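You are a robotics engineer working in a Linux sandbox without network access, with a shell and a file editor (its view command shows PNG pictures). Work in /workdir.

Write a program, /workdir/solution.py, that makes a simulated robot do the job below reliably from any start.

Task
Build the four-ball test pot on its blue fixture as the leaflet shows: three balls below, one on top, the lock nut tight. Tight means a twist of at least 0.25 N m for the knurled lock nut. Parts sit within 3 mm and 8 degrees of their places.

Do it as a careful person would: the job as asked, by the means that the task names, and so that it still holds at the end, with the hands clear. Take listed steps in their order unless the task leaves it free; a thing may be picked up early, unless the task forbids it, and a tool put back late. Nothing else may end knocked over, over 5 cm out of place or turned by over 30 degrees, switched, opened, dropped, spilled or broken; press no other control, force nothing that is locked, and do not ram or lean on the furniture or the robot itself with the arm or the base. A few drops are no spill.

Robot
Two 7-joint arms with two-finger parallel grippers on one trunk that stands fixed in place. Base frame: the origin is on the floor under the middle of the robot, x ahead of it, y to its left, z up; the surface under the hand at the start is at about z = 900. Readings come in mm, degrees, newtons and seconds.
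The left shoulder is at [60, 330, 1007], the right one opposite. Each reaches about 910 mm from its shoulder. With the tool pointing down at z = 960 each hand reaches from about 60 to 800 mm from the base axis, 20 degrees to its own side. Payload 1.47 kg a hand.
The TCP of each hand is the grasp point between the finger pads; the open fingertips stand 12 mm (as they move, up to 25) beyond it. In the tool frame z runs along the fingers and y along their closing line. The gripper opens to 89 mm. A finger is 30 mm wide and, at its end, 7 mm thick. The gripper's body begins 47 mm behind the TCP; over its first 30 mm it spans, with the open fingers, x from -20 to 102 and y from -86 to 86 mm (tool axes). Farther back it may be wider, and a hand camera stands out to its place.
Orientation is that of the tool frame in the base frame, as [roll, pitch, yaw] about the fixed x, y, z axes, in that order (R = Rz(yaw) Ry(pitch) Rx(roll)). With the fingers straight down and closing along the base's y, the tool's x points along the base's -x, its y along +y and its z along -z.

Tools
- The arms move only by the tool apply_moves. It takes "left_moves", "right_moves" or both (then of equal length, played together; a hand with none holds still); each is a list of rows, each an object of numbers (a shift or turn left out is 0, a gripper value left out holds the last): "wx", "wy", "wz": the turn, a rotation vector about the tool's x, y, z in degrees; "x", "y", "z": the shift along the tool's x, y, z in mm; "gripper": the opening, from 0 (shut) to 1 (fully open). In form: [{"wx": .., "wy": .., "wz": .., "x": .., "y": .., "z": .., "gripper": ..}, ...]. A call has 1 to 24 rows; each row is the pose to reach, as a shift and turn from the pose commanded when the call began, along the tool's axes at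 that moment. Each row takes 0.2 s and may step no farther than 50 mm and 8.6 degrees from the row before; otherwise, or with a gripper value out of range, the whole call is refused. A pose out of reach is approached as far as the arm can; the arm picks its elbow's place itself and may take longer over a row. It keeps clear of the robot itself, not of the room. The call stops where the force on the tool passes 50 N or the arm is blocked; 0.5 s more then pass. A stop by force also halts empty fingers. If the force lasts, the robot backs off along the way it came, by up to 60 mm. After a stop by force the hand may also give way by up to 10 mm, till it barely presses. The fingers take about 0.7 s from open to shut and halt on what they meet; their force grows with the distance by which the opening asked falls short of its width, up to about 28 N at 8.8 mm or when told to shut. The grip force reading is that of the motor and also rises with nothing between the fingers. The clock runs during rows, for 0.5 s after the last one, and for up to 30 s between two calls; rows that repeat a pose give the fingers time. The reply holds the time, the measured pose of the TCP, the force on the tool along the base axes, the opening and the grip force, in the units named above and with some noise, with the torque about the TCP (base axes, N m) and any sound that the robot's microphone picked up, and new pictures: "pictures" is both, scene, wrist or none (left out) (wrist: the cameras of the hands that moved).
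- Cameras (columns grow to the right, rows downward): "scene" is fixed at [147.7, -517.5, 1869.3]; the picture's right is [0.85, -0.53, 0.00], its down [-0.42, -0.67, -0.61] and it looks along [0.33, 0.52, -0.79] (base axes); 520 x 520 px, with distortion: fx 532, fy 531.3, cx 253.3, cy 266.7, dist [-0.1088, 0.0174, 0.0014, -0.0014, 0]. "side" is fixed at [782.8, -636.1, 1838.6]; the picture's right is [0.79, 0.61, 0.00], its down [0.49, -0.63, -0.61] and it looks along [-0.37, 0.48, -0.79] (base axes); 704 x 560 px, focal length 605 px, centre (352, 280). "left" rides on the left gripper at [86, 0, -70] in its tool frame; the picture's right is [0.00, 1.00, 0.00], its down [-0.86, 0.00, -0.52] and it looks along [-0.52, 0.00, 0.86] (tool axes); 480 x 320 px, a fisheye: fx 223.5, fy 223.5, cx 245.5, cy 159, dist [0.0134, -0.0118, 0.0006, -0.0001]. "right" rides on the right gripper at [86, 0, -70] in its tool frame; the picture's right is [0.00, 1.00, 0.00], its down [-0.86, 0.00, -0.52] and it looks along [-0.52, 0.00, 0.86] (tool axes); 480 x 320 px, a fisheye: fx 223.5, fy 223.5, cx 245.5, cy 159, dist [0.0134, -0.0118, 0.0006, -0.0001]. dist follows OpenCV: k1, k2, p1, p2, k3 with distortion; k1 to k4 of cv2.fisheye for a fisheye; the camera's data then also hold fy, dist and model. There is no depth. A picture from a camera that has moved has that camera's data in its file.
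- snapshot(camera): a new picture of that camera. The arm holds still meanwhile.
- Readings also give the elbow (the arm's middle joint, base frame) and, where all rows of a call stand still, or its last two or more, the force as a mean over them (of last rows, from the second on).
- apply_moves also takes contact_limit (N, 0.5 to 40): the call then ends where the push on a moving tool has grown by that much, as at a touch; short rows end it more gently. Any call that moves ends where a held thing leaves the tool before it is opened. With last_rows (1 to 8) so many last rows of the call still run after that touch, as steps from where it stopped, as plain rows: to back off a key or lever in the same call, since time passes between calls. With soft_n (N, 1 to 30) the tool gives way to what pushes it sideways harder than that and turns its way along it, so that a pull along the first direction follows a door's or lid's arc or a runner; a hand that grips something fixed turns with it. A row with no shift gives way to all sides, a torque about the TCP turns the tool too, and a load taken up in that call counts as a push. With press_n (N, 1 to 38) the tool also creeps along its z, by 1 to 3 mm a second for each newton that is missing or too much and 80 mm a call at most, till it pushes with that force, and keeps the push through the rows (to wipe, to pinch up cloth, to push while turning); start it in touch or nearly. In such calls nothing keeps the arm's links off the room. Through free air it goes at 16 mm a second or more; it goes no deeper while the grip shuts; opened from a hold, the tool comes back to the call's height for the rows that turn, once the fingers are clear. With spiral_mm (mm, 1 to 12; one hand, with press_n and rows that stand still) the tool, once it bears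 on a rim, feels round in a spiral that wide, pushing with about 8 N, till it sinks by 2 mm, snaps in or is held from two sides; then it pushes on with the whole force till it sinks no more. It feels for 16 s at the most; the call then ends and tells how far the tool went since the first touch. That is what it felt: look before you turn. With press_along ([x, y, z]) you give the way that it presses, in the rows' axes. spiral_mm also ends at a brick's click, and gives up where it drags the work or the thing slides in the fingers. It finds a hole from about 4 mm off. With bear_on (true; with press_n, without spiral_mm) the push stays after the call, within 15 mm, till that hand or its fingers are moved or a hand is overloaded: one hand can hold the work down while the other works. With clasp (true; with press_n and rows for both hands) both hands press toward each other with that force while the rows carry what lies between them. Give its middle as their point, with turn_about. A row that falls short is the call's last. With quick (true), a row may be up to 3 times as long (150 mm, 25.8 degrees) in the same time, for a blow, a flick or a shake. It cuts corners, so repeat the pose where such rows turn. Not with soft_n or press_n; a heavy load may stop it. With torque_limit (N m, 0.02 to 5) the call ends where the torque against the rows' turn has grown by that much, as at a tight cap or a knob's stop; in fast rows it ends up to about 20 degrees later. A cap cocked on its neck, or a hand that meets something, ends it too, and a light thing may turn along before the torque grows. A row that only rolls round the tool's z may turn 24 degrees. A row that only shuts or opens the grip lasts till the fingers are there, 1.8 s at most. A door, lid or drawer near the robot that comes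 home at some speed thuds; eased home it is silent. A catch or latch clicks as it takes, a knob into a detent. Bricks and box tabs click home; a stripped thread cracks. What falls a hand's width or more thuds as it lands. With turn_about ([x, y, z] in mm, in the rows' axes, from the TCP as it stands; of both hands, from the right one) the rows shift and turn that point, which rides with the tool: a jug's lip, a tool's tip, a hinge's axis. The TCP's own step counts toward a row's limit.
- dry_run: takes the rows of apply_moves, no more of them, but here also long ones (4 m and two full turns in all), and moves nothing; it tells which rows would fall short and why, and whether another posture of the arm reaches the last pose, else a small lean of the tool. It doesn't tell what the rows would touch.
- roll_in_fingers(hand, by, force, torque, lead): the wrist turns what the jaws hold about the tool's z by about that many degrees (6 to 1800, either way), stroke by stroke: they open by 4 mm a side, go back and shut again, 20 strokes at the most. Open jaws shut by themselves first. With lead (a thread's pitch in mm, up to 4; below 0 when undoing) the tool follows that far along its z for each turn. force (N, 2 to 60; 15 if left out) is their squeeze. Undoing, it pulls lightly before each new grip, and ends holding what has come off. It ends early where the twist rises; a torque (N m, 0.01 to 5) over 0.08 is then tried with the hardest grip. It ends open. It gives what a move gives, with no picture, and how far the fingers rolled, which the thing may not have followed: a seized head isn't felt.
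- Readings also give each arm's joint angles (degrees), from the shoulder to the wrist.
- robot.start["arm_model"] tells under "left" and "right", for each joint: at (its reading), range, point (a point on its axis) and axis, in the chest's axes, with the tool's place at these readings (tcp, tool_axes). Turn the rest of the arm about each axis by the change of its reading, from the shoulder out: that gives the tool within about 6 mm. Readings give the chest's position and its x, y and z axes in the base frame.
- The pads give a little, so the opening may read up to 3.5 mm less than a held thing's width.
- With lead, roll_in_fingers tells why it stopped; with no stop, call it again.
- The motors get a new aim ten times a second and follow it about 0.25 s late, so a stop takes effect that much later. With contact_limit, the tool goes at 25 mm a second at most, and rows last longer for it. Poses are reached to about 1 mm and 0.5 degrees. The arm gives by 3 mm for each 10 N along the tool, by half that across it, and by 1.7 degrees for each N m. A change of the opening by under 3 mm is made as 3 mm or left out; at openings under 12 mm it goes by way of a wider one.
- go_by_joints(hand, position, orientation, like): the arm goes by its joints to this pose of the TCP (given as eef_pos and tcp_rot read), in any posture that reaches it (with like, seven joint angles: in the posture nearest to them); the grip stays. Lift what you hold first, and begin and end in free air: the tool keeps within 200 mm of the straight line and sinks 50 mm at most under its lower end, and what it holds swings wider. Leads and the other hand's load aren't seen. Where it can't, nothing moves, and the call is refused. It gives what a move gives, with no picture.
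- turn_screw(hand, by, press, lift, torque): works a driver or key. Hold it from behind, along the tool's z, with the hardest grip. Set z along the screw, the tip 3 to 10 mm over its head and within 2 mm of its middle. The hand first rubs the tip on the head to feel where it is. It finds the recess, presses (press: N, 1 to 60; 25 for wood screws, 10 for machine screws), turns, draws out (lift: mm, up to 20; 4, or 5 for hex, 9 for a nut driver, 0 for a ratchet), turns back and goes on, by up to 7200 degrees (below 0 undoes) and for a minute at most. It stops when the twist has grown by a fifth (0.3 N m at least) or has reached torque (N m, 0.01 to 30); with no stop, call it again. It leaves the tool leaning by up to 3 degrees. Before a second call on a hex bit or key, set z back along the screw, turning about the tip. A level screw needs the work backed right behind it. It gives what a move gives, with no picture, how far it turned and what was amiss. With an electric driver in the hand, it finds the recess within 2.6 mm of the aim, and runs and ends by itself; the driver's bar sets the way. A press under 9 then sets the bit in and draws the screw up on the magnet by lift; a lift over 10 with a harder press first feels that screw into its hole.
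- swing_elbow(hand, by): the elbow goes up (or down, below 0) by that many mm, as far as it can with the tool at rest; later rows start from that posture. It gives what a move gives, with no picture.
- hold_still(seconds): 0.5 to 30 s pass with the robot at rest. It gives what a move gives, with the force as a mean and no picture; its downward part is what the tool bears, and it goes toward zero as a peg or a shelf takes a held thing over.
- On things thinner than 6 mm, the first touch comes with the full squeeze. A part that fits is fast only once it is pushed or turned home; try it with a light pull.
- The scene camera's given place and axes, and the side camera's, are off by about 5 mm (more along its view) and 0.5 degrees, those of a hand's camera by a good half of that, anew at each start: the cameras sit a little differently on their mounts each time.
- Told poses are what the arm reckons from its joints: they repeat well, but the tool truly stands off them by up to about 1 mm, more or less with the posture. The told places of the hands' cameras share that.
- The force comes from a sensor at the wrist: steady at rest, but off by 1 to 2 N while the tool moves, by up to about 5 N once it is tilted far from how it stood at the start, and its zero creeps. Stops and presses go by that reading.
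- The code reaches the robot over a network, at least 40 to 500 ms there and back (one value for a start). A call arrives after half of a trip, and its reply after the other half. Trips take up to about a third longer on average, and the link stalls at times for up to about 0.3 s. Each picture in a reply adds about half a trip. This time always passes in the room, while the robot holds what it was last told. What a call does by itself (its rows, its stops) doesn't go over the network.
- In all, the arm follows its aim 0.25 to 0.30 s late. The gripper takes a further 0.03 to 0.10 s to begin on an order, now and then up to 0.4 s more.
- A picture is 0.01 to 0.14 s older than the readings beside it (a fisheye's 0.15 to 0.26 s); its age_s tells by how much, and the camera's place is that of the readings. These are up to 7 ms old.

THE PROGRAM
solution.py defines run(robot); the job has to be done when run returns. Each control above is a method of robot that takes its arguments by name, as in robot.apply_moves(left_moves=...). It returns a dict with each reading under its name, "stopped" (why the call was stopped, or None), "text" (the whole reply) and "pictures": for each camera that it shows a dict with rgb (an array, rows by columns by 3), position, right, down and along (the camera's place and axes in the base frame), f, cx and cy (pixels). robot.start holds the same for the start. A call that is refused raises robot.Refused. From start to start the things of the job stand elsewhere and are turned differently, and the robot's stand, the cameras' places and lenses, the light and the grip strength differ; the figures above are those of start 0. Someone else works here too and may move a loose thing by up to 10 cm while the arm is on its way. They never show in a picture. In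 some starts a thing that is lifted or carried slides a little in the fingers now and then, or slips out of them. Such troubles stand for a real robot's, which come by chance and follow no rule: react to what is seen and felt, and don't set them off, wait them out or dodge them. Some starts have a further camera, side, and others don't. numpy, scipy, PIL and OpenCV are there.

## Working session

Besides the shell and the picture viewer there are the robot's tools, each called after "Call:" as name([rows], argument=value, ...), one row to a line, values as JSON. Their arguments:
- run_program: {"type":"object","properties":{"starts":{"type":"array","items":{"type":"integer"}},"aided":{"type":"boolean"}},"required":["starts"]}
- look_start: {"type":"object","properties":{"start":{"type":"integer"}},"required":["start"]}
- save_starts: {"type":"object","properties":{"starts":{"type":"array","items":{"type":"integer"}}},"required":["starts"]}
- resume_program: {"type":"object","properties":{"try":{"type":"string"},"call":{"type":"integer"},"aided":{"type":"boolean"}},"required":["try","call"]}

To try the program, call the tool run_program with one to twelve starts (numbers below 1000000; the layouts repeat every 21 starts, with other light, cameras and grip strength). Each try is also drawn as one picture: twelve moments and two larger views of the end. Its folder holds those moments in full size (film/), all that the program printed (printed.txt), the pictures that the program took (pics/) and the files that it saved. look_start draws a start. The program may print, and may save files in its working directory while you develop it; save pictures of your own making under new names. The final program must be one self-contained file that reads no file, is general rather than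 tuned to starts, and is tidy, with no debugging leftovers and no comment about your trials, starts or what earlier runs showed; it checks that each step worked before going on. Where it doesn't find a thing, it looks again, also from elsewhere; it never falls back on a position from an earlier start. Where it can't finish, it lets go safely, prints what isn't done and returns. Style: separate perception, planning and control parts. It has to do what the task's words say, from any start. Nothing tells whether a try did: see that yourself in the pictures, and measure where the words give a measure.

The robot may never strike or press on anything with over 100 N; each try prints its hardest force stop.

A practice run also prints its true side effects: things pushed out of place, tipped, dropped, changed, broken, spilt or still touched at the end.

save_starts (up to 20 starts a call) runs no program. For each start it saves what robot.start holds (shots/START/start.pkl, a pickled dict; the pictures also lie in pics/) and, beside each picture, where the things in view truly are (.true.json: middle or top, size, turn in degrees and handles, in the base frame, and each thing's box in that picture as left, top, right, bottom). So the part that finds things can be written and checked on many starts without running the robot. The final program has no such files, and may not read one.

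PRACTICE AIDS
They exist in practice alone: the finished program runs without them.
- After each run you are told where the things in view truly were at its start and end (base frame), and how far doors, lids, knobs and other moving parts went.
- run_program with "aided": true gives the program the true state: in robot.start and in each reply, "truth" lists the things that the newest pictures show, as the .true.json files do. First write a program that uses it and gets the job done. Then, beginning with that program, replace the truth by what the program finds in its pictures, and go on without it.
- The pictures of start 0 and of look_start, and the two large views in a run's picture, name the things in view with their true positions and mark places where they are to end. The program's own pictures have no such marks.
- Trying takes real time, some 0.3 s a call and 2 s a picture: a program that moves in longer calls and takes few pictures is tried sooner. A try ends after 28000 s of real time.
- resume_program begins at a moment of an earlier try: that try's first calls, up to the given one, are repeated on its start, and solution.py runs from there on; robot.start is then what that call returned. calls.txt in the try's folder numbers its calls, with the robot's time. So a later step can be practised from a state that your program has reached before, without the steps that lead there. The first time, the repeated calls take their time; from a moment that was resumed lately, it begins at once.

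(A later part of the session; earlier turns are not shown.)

View /workdir/v/a.png

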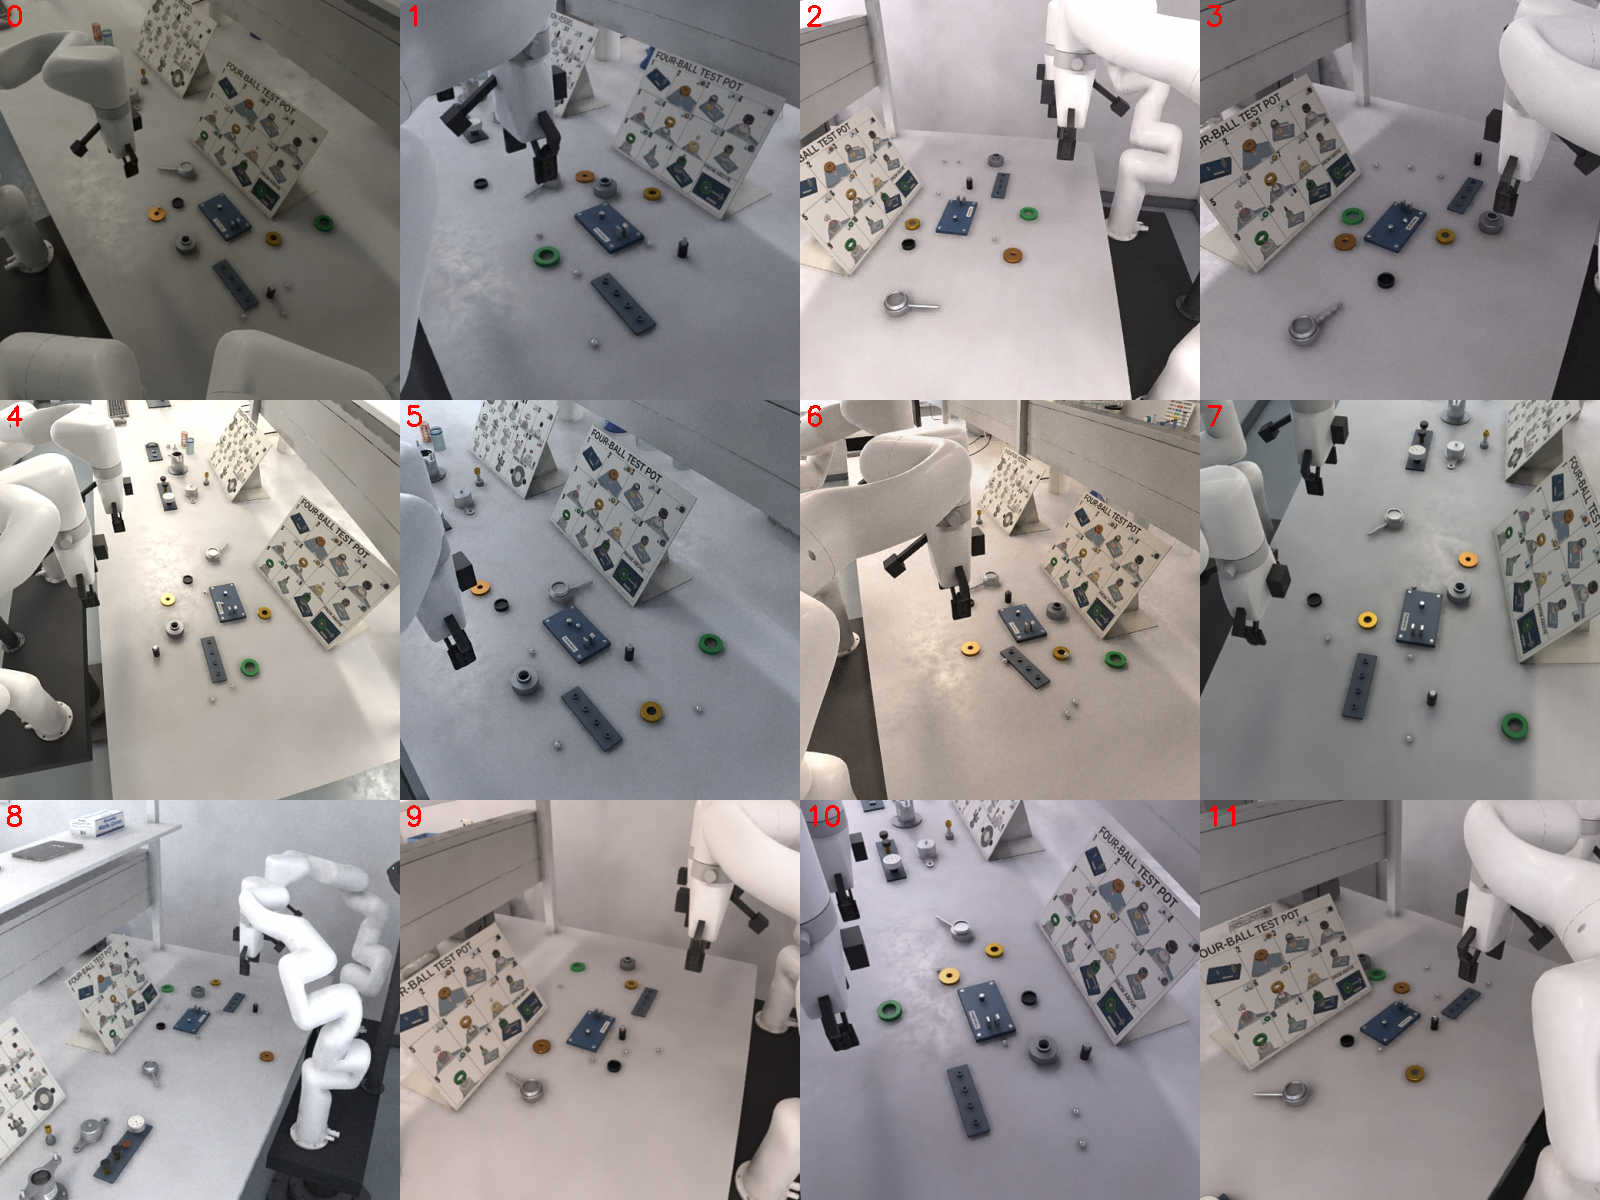

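```bash
cd /workdir; python3 -c "import torch" ; python3 -c "import sklearn"; python3 -c "import numba"; python3 -c "import matplotlib"; which gcc g++ cc; pip list 2>/dev/null | head -40
mkdir -p dev; cat > dev/xlib.py <<'E'
import numpy as np, pickle, os, sys, time
from scipy.spatial.transform import Rotation as Rot
def Rm(rpy): return Rot.from_euler('xyz',rpy,degrees=True).as_matrix()
def down(az,tilt=0.0):
    """tool down, camera side (tool x) toward azimuth az; tilt>0 leans fingers toward az"""
    R=Rot.from_euler('z',az,degrees=True).as_matrix()@np.diag([1,-1,-1.])
    return R@Rot.from_euler('y',tilt,degrees=True).as_matrix()
class X:
    def __init__(s,robot):
        s.r=robot; s.last=robot.start; s.n=0; s.log=[]
    def pose(s,h): return np.array(s.last[h+'_eef_pos']),Rm(s.last[h+'_tcp_rot'])
    def q(s,h): return s.last[h+'_joint angles']
    def up(s,rep):
        s.last={**s.last,**rep}; return rep
    def move(s,h,p,R=None,g=None,step=45,**kw):
        p0,R0=s.pose(h)
        if R is None: R=R0
        d=R0.T@(np.array(p,float)-p0); w=Rot.from_matrix(R0.T@R).as_rotvec(degrees=True)
        n=int(max(1,np.ceil(np.linalg.norm(d)/step),np.ceil(np.linalg.norm(w)/8.)))
        rows=[]
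        for i in range(1,min(n,24)+1):
            r=dict(zip(('x','y','z','wx','wy','wz'),map(float,np.r_[d,w]*i/n)))
            if g is not None: r['gripper']=g
            rows.append(r)
        rep=s.up(s.r.apply_moves(**{h+'_moves':rows},**kw))
        if rep['stopped']: print('STOP',rep['stopped'])
        elif n>24: return s.move(h,p,R,g,step,**kw)
        return rep
    def joints(s,h,p,R,like=None):
        kw={} if like is None else dict(like=list(like))
        return s.up(s.r.go_by_joints(hand=h,position=list(map(float,p)),orientation=list(map(float,Rot.from_matrix(R).as_euler('xyz',degrees=True))),**kw))
    def snap(s,cam,tag=''):
        rep=s.up(s.r.snapshot(camera=cam))
        d=dict(rep['pictures'][cam]); d['tag']=tag; d['cam']=cam
        if cam in('left','right'): d['tcp']=s.last[cam+'_eef_pos']; d['rot']=s.last[cam+'_tcp_rot']; d['gap']=s.last[cam+'_finger_gap']
        d['truth']=rep.get('truth')
        pickle.dump(d,open(f'snap{s.n:03d}.pkl','wb')); s.n+=1
        return d
E
cat > solution.py <<'E'
import sys, os
print(os.getcwd(), os.listdir('.'), sys.version)
try:
    print(os.listdir('/workdir'))
except Exception as e: print(e)
E
cat dev/xlib.py >> solution.py
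cat >> solution.py <<'E'
def run(robot):
    x=X(robot)
    print(robot.start.keys()); print(robot.start.get('truth'))
    print([a for a in dir(robot) if not a.startswith('_')])
    t=time.time()
    rep=x.move('left',[500,100,1150],down(180)); print(rep.keys(), rep['text'],time.time()-t)
    t=time.time();x.snap('left');print(time.time()-t, x.last['text'])
    for p,tilt in (([600,150,1130],0),([660,150,1080],-10),([660,230,1080],-10),([660,70,1080],-10)):
        rep=x.move('left',p,down(180,tilt)); print(x.pose('left')[0],x.q('left'),rep['clock'])
        x.snap('left')
    x.snap('side')
    for p in ([580,60,1020],[580,10,970],[562,274,1020],[562,274,970],[444,19,1000],[480,159,970]):
        rep=x.move('left',p,down(180)); print(x.pose('left')[0],x.q('left'),rep['clock'])
        x.snap('left')
    print(robot.dry_run(left_moves=[dict(x=-400)]))
E
```

```text
Traceback (most recent call last):
  File "<string>", line 1, in <module>
    import torch
ModuleNotFoundError: No module named 'torch'
Traceback (most recent call last):
  File "<string>", line 1, in <module>
    import sklearn
ModuleNotFoundError: No module named 'sklearn'
Traceback (most recent call last):
  File "<string>", line 1, in <module>
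    import numba
ModuleNotFoundError: No module named 'numba'
Traceback (most recent call last):
  File "<string>", line 1, in <module>
    import matplotlib
ModuleNotFoundError: No module named 'matplotlib'
which: no gcc in (/usr/local/sbin:/usr/local/bin:/usr/sbin:/usr/bin:/sbin:/bin)
which: no g++ in (/usr/local/sbin:/usr/local/bin:/usr/sbin:/usr/bin:/sbin:/bin)
which: no cc in (/usr/local/sbin:/usr/local/bin:/usr/sbin:/usr/bin:/sbin:/bin)
```

Call:
run_program(starts=[0], aided=true)

```text
start 0: the program ran to its end; ended at 26 s after 24 calls; force stops 0; side effects: none; picture: runs/004_start0/film.png
truly, at the start (base frame, mm): bronze thrust disc middle [427.0, 156.0, 904.0], turned -104.0 degrees; steel ball pot middle [562.0, 274.0, 916.0], turned 142.0 degrees; black ball cup middle [500.0, 159.0, 906.0], turned -74.0 degrees; steel test ball middle [545.0, -282.0, 906.0], turned 102.0 degrees; steel test ball middle [442.0, 166.0, 915.0], turned -57.0 degrees; steel test ball middle [456.0, -235.0, 906.0], turned 167.0 degrees; steel test ball middle [603.0, -230.0, 906.0], turned 18.0 degrees; brass clamp ring middle [662.0, -93.0, 905.0], turned 142.0 degrees; black ball chuck middle [548.0, -223.0, 923.0], turned 54.0 degrees; green splash collar middle [821.0, -130.0, 906.0], turned 126.0 degrees; knurled lock nut middle [444.0, 19.0, 918.0], turned 23.0 degrees; ball board middle [490.0, -150.0, 908.0], turned -90.0 degrees
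truly, at the end (base frame, mm): bronze thrust disc middle [427.0, 156.0, 904.0], turned -104.0 degrees; steel ball pot middle [484.0, 326.0, 916.0], turned 135.0 degrees; black ball cup middle [500.0, 159.0, 906.0], turned -74.0 degrees; steel test ball middle [545.0, -282.0, 906.0], turned 102.0 degrees; steel test ball middle [442.0, 166.0, 915.0], turned -57.0 degrees; steel test ball middle [456.0, -235.0, 906.0], turned 167.0 degrees; steel test ball middle [603.0, -230.0, 906.0], turned 18.0 degrees; brass clamp ring middle [662.0, -93.0, 905.0], turned 142.0 degrees; black ball chuck middle [548.0, -223.0, 923.0], turned 54.0 degrees; green splash collar middle [821.0, -130.0, 906.0], turned 126.0 degrees; knurled lock nut middle [444.0, 19.0, 918.0], turned 23.0 degrees; leaflet middle [783.0, 181.0, 1033.0], turned -86.0 degrees; ball board middle [490.0, -150.0, 908.0], turned -90.0 degrees
, -24.7, 101.9, 2.7, 73.1, -175.6] 18.1
[562.  274.7 970.1] [29.1, 7.5, -24.1, 108.1, 3.4, 65.4, -176.1] 19.9
[443.   19.  998.8] [45.2, 3.4, -6.0, 107.6, -0.2, 69.0, -141.0] 22.6
[479.5 158.9 969.2] [35.7, -3.2, -13.4, 120.1, -0.5, 63.0, -157.5] 24.7
{'stopped': None, 'text': 'left hand would fall short: row 1 (row 1: the arm is stretched; short by 151.0 mm and 0.0 degrees; no clear posture reaches the last pose from here)', 'left hand would fall short': 'row 1 (row 1: the arm is stretched; short by 151.0 mm and 0.0 degrees; no clear posture reaches the last pose from here)', 'truth': [{'name': 'bronze thrust disc', 'centre': [427.0, 156.0, 904.0], 'size': [50.0, 50.0, 9.0], 'yaw': -104.0, 'tilt': 0, 'foot_top_z': [900.0, 909.0]}, {'name': 'steel ball pot', 'centre': [484.0, 326.0, 916.0], 'size': [119.0, 54.0, 32.0], 'yaw': 135.0, 'tilt': 0, 'foot_top_z': [900.0, 932.0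]}, {'name': 'black ball cup', 'centre': [500.0, 159.0, 906.0], 'size': [36.0, 36.0, 12.0], 'yaw': -74.0, 'tilt': 0, 'foot_top_z': [900.0, 912.0]}, {'name': 'steel test ball', 'centre': [545.0, -282.0, 906.0], 'size': [13.0, 13.0, 13.0], 'yaw': 102.0, 'tilt': 0, 'foot_top_z': [900.0, 913.0]}, {'name': 'steel test ball', 'centre': [442.0, 166.0, 915.0], 'size': [13.0, 13.0, 13.0], 'yaw': -57.0, 'tilt': 0, 'foot_top_z': [909.0, 922.0]}, {'name': 'steel test ball', 'centre': [456.0, -235.0, 906.0], 'size': [13.0, 13.0, 13.0], 'yaw': 167.0, 'tilt': 0, 'foot_top_z': [900.0, 913.0]}, {'name': 'steel test ball', 'centre': [603.0, -230.0, 906.0], 'size': [13.0, 13.0, 13.0], 'yaw': 18.0, 'tilt': 0, 'foot_top_z': [900.0, 913.0]}, {'name': 'brass clamp ring', 'centre': [662.0, -93.0, 905.0], 'size': [44.0, 44.0, 11.0], 'yaw': 142.0, 'tilt': 0, 'foot_top_z': [900.0, 911.0]}, {'name': 'black ball chuck', 'centre': [548.0, -223.0, 923.0], 'size': [20.0, 20.0, 46.0], 'yaw': 54.0, 'tilt': 0, 'foot_top_z': [900.0, 946.0]}, {'name': 'green splash collar', 'centre': [821.0, -130.0, 906.0], 'size': [54.0, 54.0, 12.0], 'yaw': 126.0, 'tilt': 0, 'foot_top_z': [900.0, 912.0]}, {'name': 'knurled lock nut', 'centre': [444.0, 19.0, 918.0], 'size': [58.0, 58.0, 36.0], 'yaw': 23.0, 'tilt': 0, 'foot_top_z': [900.0, 936.0]}, {'name': 'leaflet', 'centre': [783.0, 181.0, 1033.0], 'size': [420.0, 193.0, 265.0], 'yaw': -86.0, 'tilt': 0, 'foot_top_z': [900.0, 1165.0]}, {'name': 'ball board', 'centre': [490.0, -150.0, 908.0], 'size': [150.0, 44.0, 16.0], 'yaw': -90.0, 'tilt': 0, 'foot_top_z': [900.0, 916.0]}], 'pictures': {}}
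```

```bash
cd /workdir; ls runs/004_start0 runs/004_start0/pics; cut -c1-600 runs/004_start0/printed.txt | head -70; head -30 runs/004_start0/calls.txt | cut -c1-200
```

```text
runs/004_start0:
calls.txt
film
film.png
pics
printed.txt
snap000.pkl
snap001.pkl
snap002.pkl
snap003.pkl
snap004.pkl
snap005.pkl
snap006.pkl
snap007.pkl
snap008.pkl
snap009.pkl
snap010.pkl
snap011.pkl
solution.py

runs/004_start0/pics:
000_left.json
000_left.png
000_right.json
000_right.png
000_scene.json
000_scene.png
000_side.json
000_side.png
002_left.json
002_left.png
004_left.json
004_left.png
007_left.json
007_left.png
009_left.json
009_left.png
011_left.json
011_left.png
012_side.json
012_side.png
015_left.json
015_left.png
017_left.json
017_left.png
020_left.json
020_left.png
022_left.json
022_left.png
024_left.json
024_left.png
027_left.json
027_left.png
/workdir/runs/004_start0 ['.link', 'solution.py', 'printed.txt', 'pics'] 3.13.15 (main, Aug  5 2026, 12:25:43) [GCC 15.3.0]
['shots', 'lay.py', 'solution.py', 'dev', 'v', 'pics', 'start0', 'runs']
dict_keys(['stopped', 'text', 'clock', 'left_eef_pos', 'left_tcp_rot', 'left_wrist_force', 'left_moment', 'left_finger_gap', 'left_grip_force', 'left_joint angles', 'left_elbow', 'right_eef_pos', 'right_tcp_rot', 'right_wrist_force', 'right_moment', 'right_finger_gap', 'right_grip_force', 'right_joint angles', 'right_elbow', 'chest position', 'chest axes', 'truth', 'pictures', 'arm_model'])
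[{'name': 'bronze thrust disc', 'centre': [427.0, 156.0, 904.0], 'size': [50.0, 50.0, 9.0], 'yaw': -104.0, 'tilt': 0, 'foot_top_z': [900.0, 909.0]}, {'name': 'steel ball pot', 'centre': [562.0, 274.0, 916.0], 'size': [119.0, 54.0, 32.0], 'yaw': 142.0, 'tilt': 0, 'foot_top_z': [900.0, 932.0]}, {'name': 'black ball cup', 'centre': [500.0, 159.0, 906.0], 'size': [36.0, 36.0, 12.0], 'yaw': -74.0, 'tilt': 0, 'foot_top_z': [900.0, 912.0]}, {'name': 'steel test ball', 'centre': [545.0, -282.0, 906.0], 'size': [13.0, 13.0, 13.0], 'yaw': 102.0, 'tilt': 0, 'foot_top_z': [900.0, 913.0]}, {'name': 'steel 
['Refused', 'start']
dict_keys(['stopped', 'text', 'clock', 'left_eef_pos', 'left_tcp_rot', 'left_wrist_force', 'left_moment', 'left_finger_gap', 'left_grip_force', 'left_joint angles', 'left_elbow', 'right_eef_pos', 'right_tcp_rot', 'right_wrist_force', 'right_moment', 'right_finger_gap', 'right_grip_force', 'right_joint angles', 'right_elbow', "left joints allow a turn about the tool's z of", 'chest position', 'chest axes', 'truth', 'pictures']) clock: 1.5
left_eef_pos: [500.9, 100.0, 1150.0]
left_tcp_rot: [179.9, -0.1, -179.9]
left_wrist_force: [0.3, 0.3, 0.1]
left_moment: [-0.04, 0.03, 0.01]
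left_finger_gap: 88.8
left_grip_force: 0.0
left_joint angles: [65.8, 9.1, -43.6, 78.4, 6.2, 95.1, -156.8]
left_elbow: [127.0, 268.1, 1290.0]
right_eef_pos: [280.3, -524.3, 1247.8]
right_tcp_rot: [-179.8, 0.1, -179.9]
right_wrist_force: [-0.2, 0.3, 0.2]
right_moment: [-0.05, -0.03, -0.01]
right_finger_gap: 88.8
right_grip_force: 0.0
right_joint angles: [-47.6, -24.4, 3.8, 92.6, 1.6, 111.5, 136.4]
right_elbow: [13.0, -274.0, 1294.9]
left joints allow a turn about the tool's z of: [20.0, -360.0]
chest position: [-0.0, -0.0, 1007.1]
chest axes: [[1.0, 0.0, 0.0], [0.0, 1.0, -0.0001], [0.0, 0.0001, 1.0]] 1.1406519412994385
1.1196746826171875 taken
[ 599.2  149.5 1129.1] [45.1, 27.3, -42.8, 59.7, 18.6, 98.9, -171.4] 3.6
[ 659.7  149.7 1081.9] [49.3, 29.4, -46.6, 69.8, 19.6, 79.0, -173.7] 6.0
[ 660.2  230.  1079.5] [30.8, 20.4, -26.9, 77.1, 8.5, 74.8, -175.3] 8.5
[ 660.1   70.8 1078.7] [36.7, 32.8, -20.3, 57.6, 7.5, 81.9, -160.2] 10.6
[ 579.1   59.3 1019.8] [43.5, 23.0, -20.8, 79.6, 7.9, 78.7, -157.3] 13.1
[580.6  10.4 970.5] [45.0, 29.1, -18.2, 78.5, 8.9, 73.7, -153.6] 15.6
[ 561.4  274.5 1019.8] [29.7, 5.8, -24.7, 101.9, 2.7, 73.1, -175.6] 18.1
[562.  274.7 970.1] [29.1, 7.5, -24.1, 108.1, 3.4, 65.4, -176.1] 19.9
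[443.   19.  998.8] [45.2, 3.4, -6.0, 107.6, -0.2, 69.0, -141.0] 22.6
[479.5 158.9 969.2] [35.7, -3.2, -13.4, 120.1, -0.5, 63.0, -157.5] 24.7
{'stopped': None, 'text': 'left hand would fall short: row 1 (row 1: the arm is stretched; short by 151.0 mm and 0.0 degrees; no clear posture reaches the last pose from here)', 'left hand would fall short': 'row 1 (row 1: the arm is stretched; short by 151.0 mm and 0.0 degrees; no clear posture reaches the last pose from here)', 'truth': [{'name': 'bronze thrust disc', 'centre': [427.0, 156.0, 904.0], 'size': [50.0, 50.0, 9.0], 'yaw': -104.0, 'tilt': 0, 'foot_top_z': [900.0, 909.0]}, {'name': 'steel ball pot', 'centre': [484.0, 326.0, 916.0], 'size': [119.0, 54.0, 32.0], 'yaw': 135.0, 'tilt':
1 1.5 s apply_moves
2 1.8 s snapshot
3 3.6 s apply_moves
4 3.9 s snapshot
5 6.0 s apply_moves
6 6.4 s snapshot
7 8.5 s apply_moves
8 8.8 s snapshot
9 10.6 s apply_moves
10 10.9 s snapshot
11 11.4 s snapshot
12 13.1 s apply_moves
13 13.4 s snapshot
14 15.6 s apply_moves
15 15.9 s snapshot
16 18.1 s apply_moves
17 18.4 s snapshot
18 19.9 s apply_moves
19 20.2 s snapshot
20 22.6 s apply_moves
21 22.9 s snapshot
22 24.7 s apply_moves
23 25.0 s snapshot
24 25.4 s dry_run
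```

```bash
cd /workdir; cat > dev/mont.py <<'E'
import cv2,numpy as np,pickle,sys
def load(run,i): return pickle.load(open(f'{run}/snap{i:03d}.pkl','rb'))
def mont(ims,cols,out,labels=None):
    ims=[i.copy() for i in ims]
    h=max(i.shape[0] for i in ims); w=max(i.shape[1] for i in ims)
    rows=(len(ims)+cols-1)//cols
    M=np.zeros((rows*h,cols*w,3),np.uint8)
    for k,i in enumerate(ims):
        if i.ndim==2: i=cv2.cvtColor(i,cv2.COLOR_GRAY2BGR)
        if labels: cv2.putText(i,str(labels[k]),(4,16),0,0.5,(255,0,0),1,cv2.LINE_AA)
        M[k//cols*h:k//cols*h+i.shape[0],k%cols*w:k%cols*w+i.shape[1]]=i
    cv2.imwrite(out,M[:,:,::-1])
def z(a,f): return cv2.resize(np.ascontiguousarray(a),None,fx=f,fy=f,interpolation=cv2.INTER_CUBIC)
E
python3 -c "
import sys; sys.path.insert(0,'dev')
from mont import *
r='runs/004_start0'
mont([z(load(r,i)['rgb'][::-1,::-1],1.7) for i in (2,3,4,6)],2,'v/a.png')
mont([z(load(r,i)['rgb'][::-1,::-1],1.7) for i in (7,8,10,11)],2,'v/b.png')
"
```

```text
(no output)
```

View /workdir/v/a.png

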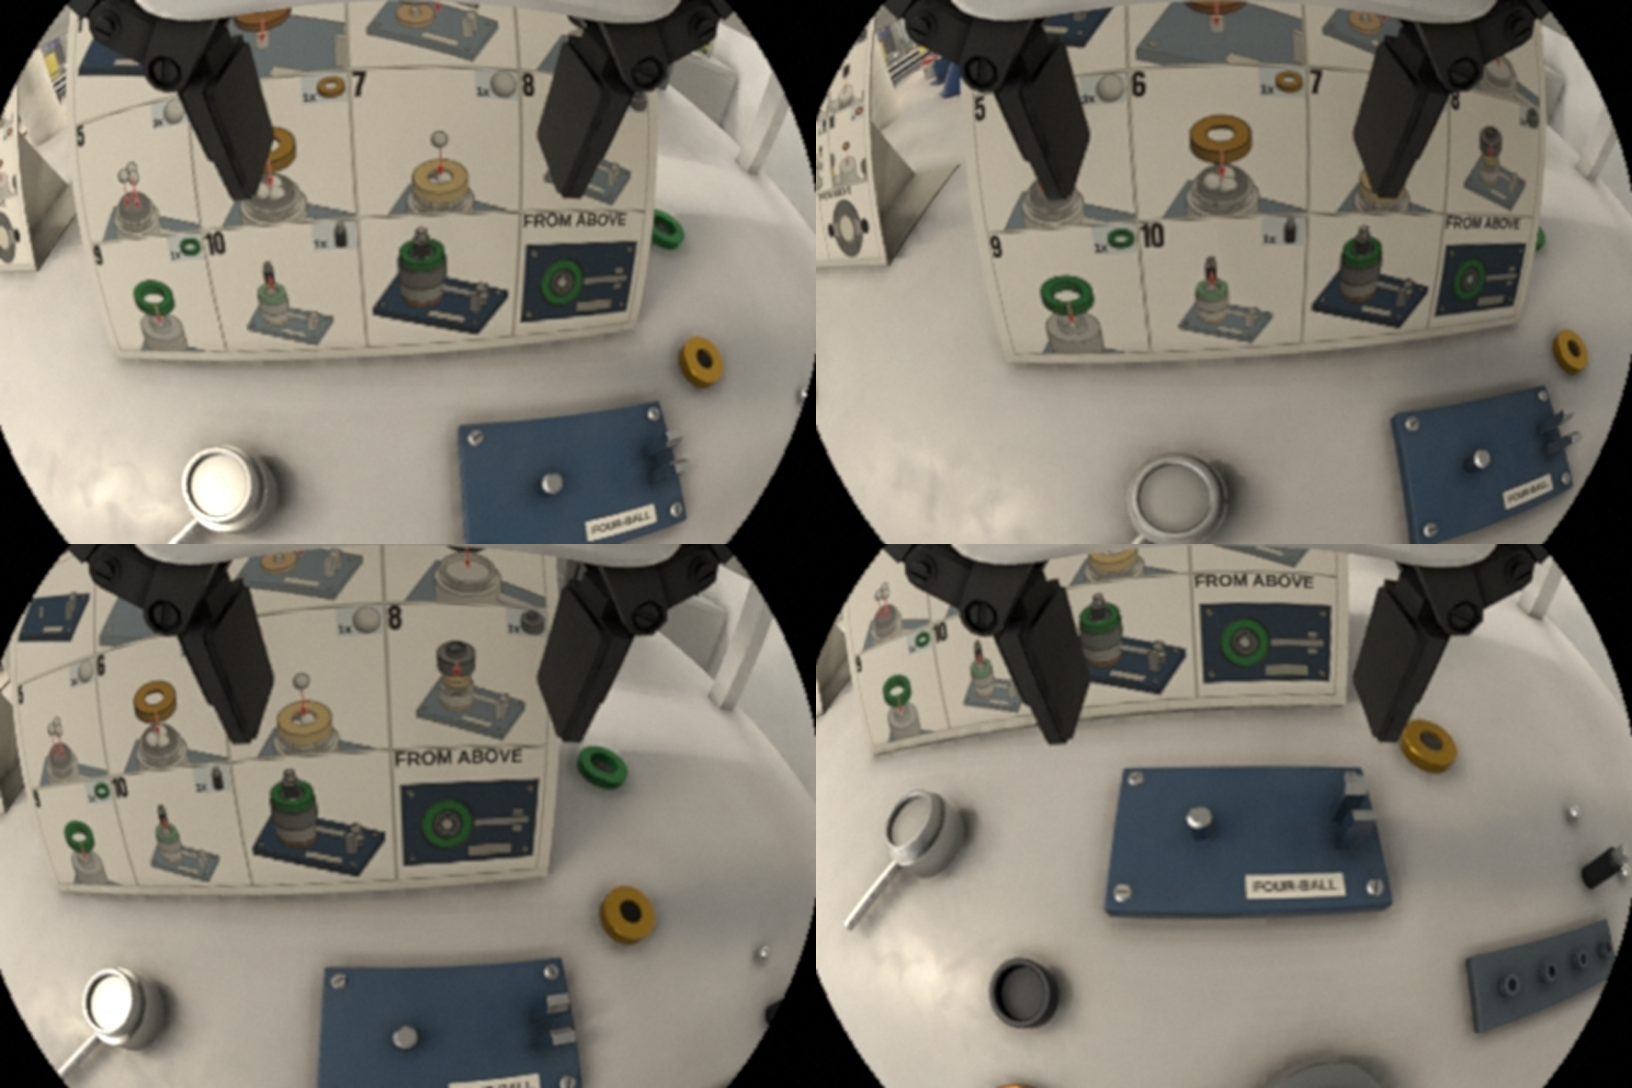

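View /workdir/v/b.png

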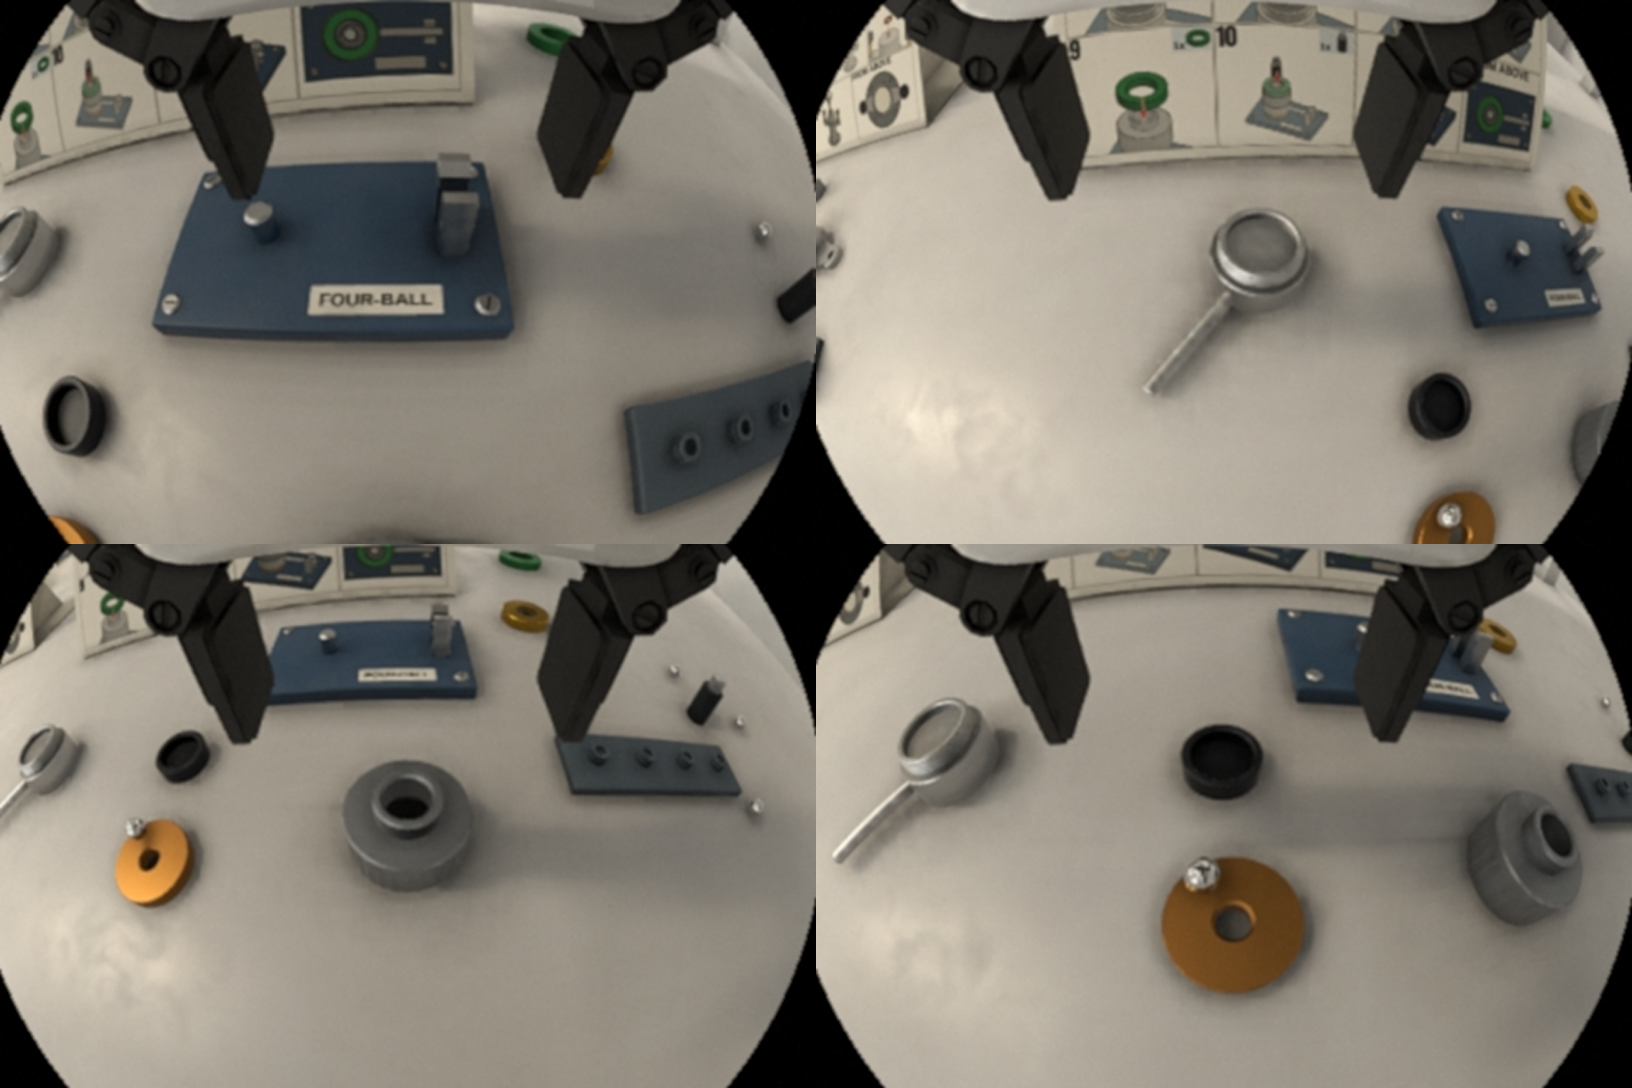

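```bash
cd /workdir; python3 -c "
import sys; sys.path.insert(0,'dev')
from mont import *
for i in range(12):
    d=load('runs/004_start0',i); print(i,d.get('tcp'),[t['centre'] for t in d['truth'] if 'pot' in t['name']])
"
cat >> dev/xlib.py <<'E'
SH={'left':np.array([60.,330]),'right':np.array([60.,-330])}
def wrap(a): return (a+180)%360-180
def armaz(h,p): return np.degrees(np.arctan2(p[1]-SH[h][1],p[0]-SH[h][0]))
def aztilt(R):
    y=R[:,1]; az=np.degrees(np.arctan2(y[1],y[0]))+90
    Q=down(az).T@R
    return az,np.degrees(np.arctan2(Q[0,2],Q[0,0]))
def go(s,h,p,az,tilt=0.,g=None,**kw):
    p=np.array(p,float)
    for rep in range(6):
        p0,R0=s.pose(h); az0,t0=aztilt(R0)
        psi0=wrap(az0-armaz(h,p0)); j7=s.q(h)[6]
        if abs(psi0)>140 and psi0*j7<0: psi0+=360*np.sign(j7)
        az0=psi0+armaz(h,p0); az1=wrap(az-armaz(h,p))+armaz(h,p)
        n=int(max(1,np.ceil(np.linalg.norm(p-p0)/45),np.ceil(np.hypot(az1-az0,tilt-t0)/8.)))
        rows=[]
        for i in range(1,min(n,24)+1):
            f=i/n; R=down(az0+(az1-az0)*f,t0+(tilt-t0)*f)
            r=dict(zip(('x','y','z','wx','wy','wz'),map(float,np.r_[R0.T@(p-p0)*f,Rot.from_matrix(R0.T@R).as_rotvec(degrees=True)])))
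            if g is not None: r['gripper']=g
            rows.append(r)
            if abs(az1-az0)*f>165: break
        r=s.up(s.r.apply_moves(**{h+'_moves':rows},**kw))
        if r['stopped']: print('STOP',r['stopped']); break
        if len(rows)==n: break
    p1,R1=s.pose(h)
    print(h,np.round(p),az,tilt,'err',np.round(p1-p,1),np.round(Rot.from_matrix(down(az,tilt).T@R1).as_rotvec(degrees=True),1),'psi',round(wrap(az-armaz(h,p))),s.q(h),r['clock'])
    return r
X.go=go
CAM=np.array([86,0,-70.])
def look(s,h,target,dist,az,elev,tag=''):
    """camera looks at target from azimuth az, elev degrees off the vertical"""
    tilt=31.1-elev
    R=down(az,tilt); a=np.radians(az); e=np.radians(elev)
    c=np.array(target,float)+dist*np.array([np.cos(a)*np.sin(e),np.sin(a)*np.sin(e),np.cos(e)])
    s.go(h,c-R@CAM,az,tilt); return s.snap(h,tag)
X.look=look
E
cat > solution.py <<'E'
import sys; sys.path.insert(0,'/workdir/dev')
from xlib import *
def run(robot):
    x=X(robot)
    T={t['name'].split()[-1]:np.array(t['centre']) for t in robot.start['truth']}
    F=np.array([580,30,912.])
    x.go('left',[450,120,1150],180)
    x.go('left',[500,60,1100],180)
    for az,el,d in ((180,30,190),(180,10,170),(180,45,170),(240,30,170),(270,30,160),(270,5,160),(-30,30,170),(30,30,170),(90,30,170),(90,10,200)):
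        x.look('left',F,d,az,el,'fixture')
    x.go('left',[500,60,1050],90)
    for name in ('nut','cup','disc'):
        for az,el,d in ((90,5,150),(90,50,150),(0,30,140)):
            x.look('left',T[name],d,az,el,name)
    P=T['pot']+np.array([26,-20,0])
    x.go('left',[500,260,1080],90)
    for az,el,d in ((90,5,170),(90,30,170),(0,5,160),(-90,30,160),(-90,50,150)):
        x.look('left',P,d,az,el,'pot')
    x.go('left',[400,400,1150],-90)
    x.go('right',[450,-250,1150],90)
    for name in ('chuck','ring','board'):
        for az,el,d in ((0,5,150),(-90,30,150),(-90,50,160)):
            x.look('right',T[name],d,az,el,name)
    x.go('right',[600,-200,1100],15,20)
    for az,el,d in ((15,0,180),(15,-10,180)):
        x.look('right',T['collar'],d,az,el,'collar')
    x.snap('side'); x.snap('scene')
    x.go('right',[450,-150,1100],0,0)
    x.go('left',[450,200,1100],90,-50)
    x.snap('left','hand')
    x.go('right',[450,-150,1100],90,0)
    x.snap('left','hand')
    x.go('right',[450,-150,1100],90,0,g=0.2)
    x.snap('left','hand'); x.snap('right','fingers')
    x.go('right',[450,-150,1100],0,0)
    x.snap('left','hand')
E
```

```text
0 [500.9, 100.0, 1150.0] [[562.0, 274.0, 916.0]]
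1 [599.2, 149.5, 1129.1] [[562.0, 274.0, 916.0]]
2 [659.7, 149.7, 1081.9] [[562.0, 274.0, 916.0]]
3 [660.2, 230.0, 1079.5] [[562.0, 274.0, 916.0]]
4 [660.1, 70.8, 1078.7] [[562.0, 274.0, 916.0]]
5 None [[562.0, 274.0, 916.0]]
6 [579.1, 59.3, 1019.8] [[562.0, 274.0, 916.0]]
7 [580.6, 10.4, 970.5] [[562.0, 274.0, 916.0]]
8 [561.4, 274.5, 1019.8] [[562.0, 274.0, 916.0]]
9 [562.0, 274.7, 970.1] [[484.0, 326.0, 916.0]]
10 [443.0, 19.0, 998.8] [[484.0, 326.0, 916.0]]
11 [479.5, 158.9, 969.2] [[484.0, 326.0, 916.0]]
```

Call:
run_program(starts=[0], aided=true)

```text
start 0: the program ran to its end; ended at 144 s after 91 calls; force stops 0; side effects: none; picture: runs/005_start0/film.png
truly, at the start (base frame, mm): bronze thrust disc middle [427.0, 156.0, 904.0], turned -104.0 degrees; steel ball pot middle [562.0, 274.0, 916.0], turned 142.0 degrees; black ball cup middle [500.0, 159.0, 906.0], turned -74.0 degrees; steel test ball middle [545.0, -282.0, 906.0], turned 102.0 degrees; steel test ball middle [442.0, 166.0, 915.0], turned -57.0 degrees; steel test ball middle [456.0, -235.0, 906.0], turned 167.0 degrees; steel test ball middle [603.0, -230.0, 906.0], turned 18.0 degrees; brass clamp ring middle [662.0, -93.0, 905.0], turned 142.0 degrees; black ball chuck middle [548.0, -223.0, 923.0], turned 54.0 degrees; green splash collar middle [821.0, -130.0, 906.0], turned 126.0 degrees; knurled lock nut middle [444.0, 19.0, 918.0], turned 23.0 degrees; ball board middle [490.0, -150.0, 908.0], turned -90.0 degrees
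truly, at the end (base frame, mm): bronze thrust disc middle [427.0, 156.0, 904.0], turned -104.0 degrees; steel ball pot middle [562.0, 274.0, 916.0], turned 142.0 degrees; black ball cup middle [500.0, 159.0, 906.0], turned -74.0 degrees; steel test ball middle [545.0, -282.0, 906.0], turned 102.0 degrees; steel test ball middle [442.0, 166.0, 915.0], turned -57.0 degrees; steel test ball middle [456.0, -235.0, 906.0], turned 167.0 degrees; steel test ball middle [603.0, -230.0, 906.0], turned 18.0 degrees; brass clamp ring middle [589.0, -109.0, 905.0], turned 136.0 degrees; black ball chuck middle [548.0, -223.0, 923.0], turned 54.0 degrees; green splash collar middle [821.0, -130.0, 906.0], turned 126.0 degrees; knurled lock nut middle [444.0, 19.0, 918.0], turned 23.0 degrees; ball board middle [490.0, -150.0, 908.0], turned -90.0 degrees; leaflet middle [783.0, 181.0, 1033.0], turned -86.0 degrees
, 84.7, -52.3] 74.9
left [ 400.  400. 1150.] -90 0.0 err [ 0.9  1.1 -0.4] [-0.2  0.2  0.2] psi -102 [122.0, 28.4, -148.0, 108.3, 14.8, 96.3, -117.7] 77.7
right [ 450. -250. 1150.] 90 0.0 err [ 0.2 -0.7 -0.1] [ 0.1 -0.2 -0.1] psi 78 [15.6, -13.2, -3.4, 100.7, -0.9, 92.7, -77.8] 86.1
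right [ 515. -223.  972.] 0 26.1 err [0.8 1.2 0.3] [0.1 0.  0.2] psi -13 [-1.4, -16.1, 16.1, 141.9, -4.4, 28.3, 18.6] 89.3
right [ 548. -213.  981.] -90 1.1000000000000014 err [-0.1 -1.  -0.3] [0.1 0.1 0.1] psi -103 [-9.4, 6.2, 24.3, 107.8, -4.0, 66.8, 106.5] 93.0
right [ 548. -242.  987.] -90 -18.9 err [-0.2  1.5  0.8] [-0.2  0.  -0.2] psi -100 [-17.1, 3.6, 20.1, 111.3, 19.4, 65.8, 84.6] 94.9
right [629. -93. 954.] 0 26.1 err [ 0.8 -1.6 -0.3] [ 0.1 -0.1  0.4] psi -23 [-3.8, 16.4, 30.9, 109.2, -32.5, 36.4, 47.7] 98.7
right [662. -83. 963.] -90 1.1000000000000014 err [ 0.3 -0.3  0.7] [0.2 0.1 0.2] psi -112 [12.4, 39.9, 17.5, 62.3, -12.5, 79.7, 118.5] 102.4
right [ 662. -112.  969.] -90 -18.9 err [-0.1  0.3 -0.2] [-0.  -0.  -0.4] psi -110 [-5.5, 32.6, 27.1, 78.7, 4.2, 66.1, 105.2] 104.5
right [ 457. -150.  957.] 0 26.1 err [-0.4 -0.3  0.7] [0.1 0.1 0.3] psi -24 [0.1, -22.4, 27.7, 147.7, -3.7, 29.0, 31.4] 108.4
right [ 490. -140.  966.] -90 1.1000000000000014 err [ 1.   1.3 -0.1] [-0.4  0.3  0. ] psi -114 [-15.1, 1.6, 39.9, 115.5, -2.3, 64.2, 115.8] 112.1
right [ 490. -169.  972.] -90 -18.9 err [-0.7  0.3 -0.4] [ 0.3 -0.1 -0.2] psi -111 [-19.6, -6.4, 31.2, 124.4, 25.6, 59.4, 88.6] 113.9
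right [ 600. -200. 1100.] 15 20 err [ 0.1 -1.6 -0.7] [ 0.1 -0.2  0. ] psi 1 [-18.6, -0.8, 31.5, 102.5, 1.4, 58.3, -2.6] 118.0
right [ 785. -140.  982.] 15 31.1 err [1.2 0.2 1.8] [-0.1  0.1 -0.1] psi 0 [-5.0, 38.4, 27.8, 76.5, -25.8, 38.9, 13.7] 120.8
right [ 773. -143.  974.] 15 41.1 err [-0.2  0.7 -1.8] [0.1 0.  0.2] psi 0 [-6.6, 32.2, 24.3, 93.0, -30.6, 17.7, 20.6] 123.3
right [ 450. -150. 1100.] 0 0 err [-0.8  0.   0.2] [ 0.   0.3 -0.1] psi -25 [-10.0, -11.4, 30.8, 105.4, 5.7, 84.1, 19.7] 127.2
left [ 450.  200. 1100.] 90 -50 err [-0.3 -0.3  0.6] [-0.1  0.1 -0.2] psi 108 [81.9, 50.5, -122.7, 119.0, 79.2, 128.6, 54.7] 133.7
right [ 450. -150. 1100.] 90 0 err [-0.3 -0.1  0.5] [ 0.3 -0.1 -0.1] psi 65 [-0.6, -9.8, 22.7, 104.6, 3.8, 84.8, -68.6] 137.4
right [ 450. -150. 1100.] 90 0 err [-0.2  0.7  0.4] [-0.3 -0.1  0.1] psi 65 [-0.5, -10.3, 22.7, 105.2, 3.8, 84.1, -68.4] 139.4
right [ 450. -150. 1100.] 0 0 err [ 0.  -0.6 -0.6] [ 0.2 -0.2  0.1] psi -25 [-10.9, -11.0, 31.5, 105.0, 6.0, 84.5, 19.6] 143.5
```

```bash
cd /workdir; head -28 runs/005_start0/printed.txt | cut -c1-170; python3 -c "
import sys; sys.path.insert(0,'dev')
from mont import *
r='runs/005_start0'
def c(i,w=64): 
    a=load(r,i)['rgb']; return z(a[159-w:159+w,245-w:245+w][::-1,::-1],2.5)
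I=list(range(10,30))+[33,34]
I=[10,11,12,13,14,15,16,17,19,20,21,22,23,24,25,26,27,28,33,34]
mont([c(i) for i in I],5,'v/a.png',I)
I=[37,38,39,41]
mont([z(load(r,i)['rgb'],1.6) for i in I],2,'v/b.png',I)
"
```

```text
left [ 450.  120. 1150.] 180 0.0 err [0.9 0.  0.2] [-0.1  0.1  0. ] psi -152 [71.0, -5.7, -39.6, 91.5, -3.7, 93.1, -148.7] 1.3
left [ 500.   60. 1100.] 180 0.0 err [-1.3  0.2  0.5] [ 0. -0.  0.] psi -148 [67.4, 10.2, -40.6, 85.2, 6.6, 87.1, -153.1] 3.5
left [ 570.   30. 1005.] 180 1.1000000000000014 err [ 0.8 -0.2  0.3] [ 0.2 -0.1  0.1] psi -150 [58.7, 29.0, -39.4, 77.9, 18.8, 80.3, -160.8] 4.9
left [606.  30. 983.] 180 21.1 err [-9.7  0.1  5.4] [-0.  -5.1  0.1] psi -151 [35.2, 54.7, -29.9, 32.5, 29.9, 111.1, -159.2] 6.9
left [560.  30. 985.] 180 -13.899999999999999 err [ 1.1 -1.1 -1. ] [-0.2  0.4 -0.1] psi -149 [76.5, 18.8, -48.9, 101.2, 8.7, 54.7, -153.5] 9.9
left [580.  30. 988.] 240 1.1000000000000014 err [-0.3  0.5 -0.2] [ 0.3 -0.2 -0.1] psi -90 [66.6, 34.8, -52.9, 79.2, 28.5, 79.3, -106.4] 12.8
left [580.  35. 979.] 270 1.1000000000000014 err [ 0.1 -0.   1.1] [-0.1  0.2 -0.3] psi -60 [69.6, 36.9, -58.2, 80.8, 32.5, 79.2, -79.0] 14.8
left [580.  62. 971.] 270 26.1 err [ 0.6  0.  -0.1] [0.  0.1 0.4] psi -63 [63.2, 24.0, -53.1, 99.2, 49.1, 67.7, -97.0] 17.1
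left [580.  30. 988.] -30 1.1000000000000014 err [-0.3  0.5 -0.1] [ 0.2 -0.1 -0.2] psi 0 [73.7, 41.0, -65.9, 79.4, 37.3, 81.9, -20.9] 20.2
left [580.  30. 988.] 30 1.1000000000000014 err [-0.  -0.5 -0.6] [ 0.2 -0.3  0.2] psi 60 [76.0, 48.3, -75.3, 77.2, 45.6, 87.3, 35.1] 23.1
left [580.  30. 988.] 90 1.1000000000000014 err [ 0.2 -0.5 -0.1] [-0.5  0.1  0. ] psi 120 [77.0, 54.6, -83.2, 75.8, 52.9, 92.4, 92.5] 26.1
left [ 580.   10. 1013.] 90 21.1 err [0.  0.4 0.6] [ 0.1 -0.1  0.2] psi 122 [61.7, 62.5, -78.9, 39.8, 42.9, 111.0, 104.7] 28.0
left [ 500.   60. 1050.] 90 0.0 err [-0.6 -0.5 -0.4] [ 0.2 -0.4 -0.2] psi 122 [96.8, 46.1, -97.8, 91.5, 46.1, 94.7, 90.5] 29.9
left [444. -14. 967.] 90 26.1 err [ 0.3  1.3 -0.4] [-0.1  0.3  0. ] psi 132 [99.7, 62.8, -89.3, 81.2, 37.4, 100.8, 104.6] 31.6
left [444.  30. 976.] 90 -18.9 err [0.1 0.  0.4] [-0.1  0.1  0.3] psi 128 [116.3, 44.5, -104.1, 118.9, 62.8, 80.5, 82.6] 34.1
left [429.  19. 968.] 0 1.1000000000000014 err [ 0.2 -0.3 -0.3] [ 0.  -0.1 -0.1] psi 40 [119.3, 35.0, -93.6, 112.5, 36.4, 72.7, 13.3] 37.9
left [500. 126. 955.] 90 26.1 err [-0.2 -0.4 -0.6] [-0.1 -0.1 -0. ] psi 115 [97.5, 64.0, -94.8, 99.6, 37.6, 88.6, 87.1] 41.5
left [500. 170. 964.] 90 -18.9 err [-0.1  0.6  1.2] [-0.2 -0.3 -0.2] psi 110 [97.3, 39.4, -102.1, 119.2, 58.1, 82.1, 66.0] 44.2
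left [485. 159. 956.] 0 1.1000000000000014 err [-0.5  0.3 -1.1] [ 0.1 -0.2  0.3] psi 22 [109.7, 31.1, -98.5, 119.7, 33.1, 68.2, -3.7] 47.9
left [427. 123. 953.] 90 26.1 err [ 0.5 -0.3  0.4] [ 0.1  0.4 -0.3] psi 119 [111.7, 68.1, -101.9, 111.7, 38.9, 91.0, 86.8] 51.6
left [427. 167. 962.] 90 -18.9 err [ 0.  -0.6 -0. ] [ 0.  -0.1  0.1] psi 114 [115.0, 47.2, -116.8, 132.5, 59.6, 85.4, 64.5] 54.2
left [412. 156. 954.] 0 1.1000000000000014 err [-0.2 -0.1 -0.1] [-0.  -0.1  0.4] psi 26 [130.1, 40.6, -115.2, 132.0, 38.2, 71.5, -5.5] 57.9
left [ 500.  260. 1080.] 90 0.0 err [0.  1.4 0.4] [ 0.1 -0.3 -0.4] psi 99 [91.5, 43.0, -112.4, 102.6, 39.5, 95.6, 66.9] 61.5
left [588. 222. 985.] 90 26.1 err [-0.2  0.6 -0.6] [0.  0.  0.2] psi 102 [77.7, 61.2, -91.9, 89.4, 35.7, 86.2, 77.5] 63.1
left [588. 254. 992.] 90 1.1000000000000014 err [ 0.5 -0.3  0.5] [-0.1  0.3  0. ] psi 98 [71.9, 47.3, -90.3, 95.4, 46.1, 85.9, 67.8] 65.4
left [556. 254. 975.] 0 26.1 err [-0.8 -0.5 -0.6] [-0.2  0.3  0. ] psi 9 [115.3, 30.0, -109.3, 133.5, 42.9, 36.3, -20.7] 69.0
left [588. 259. 983.] -90 1.1000000000000014 err [0.9 0.9 0.7] [-0.1  0.1 -0.2] psi -82 [127.6, -28.2, -107.3, 98.8, -26.9, 73.7, -63.7] 72.8
left [588. 243. 974.] -90 -18.9 err [-0.4 -0.1 -0.1] [ 0.1 -0.3 -0.2] psi -81 [148.3, -28.2, -118.5, 94.0, -41.6, 84.7, -52.3] 74.9
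```

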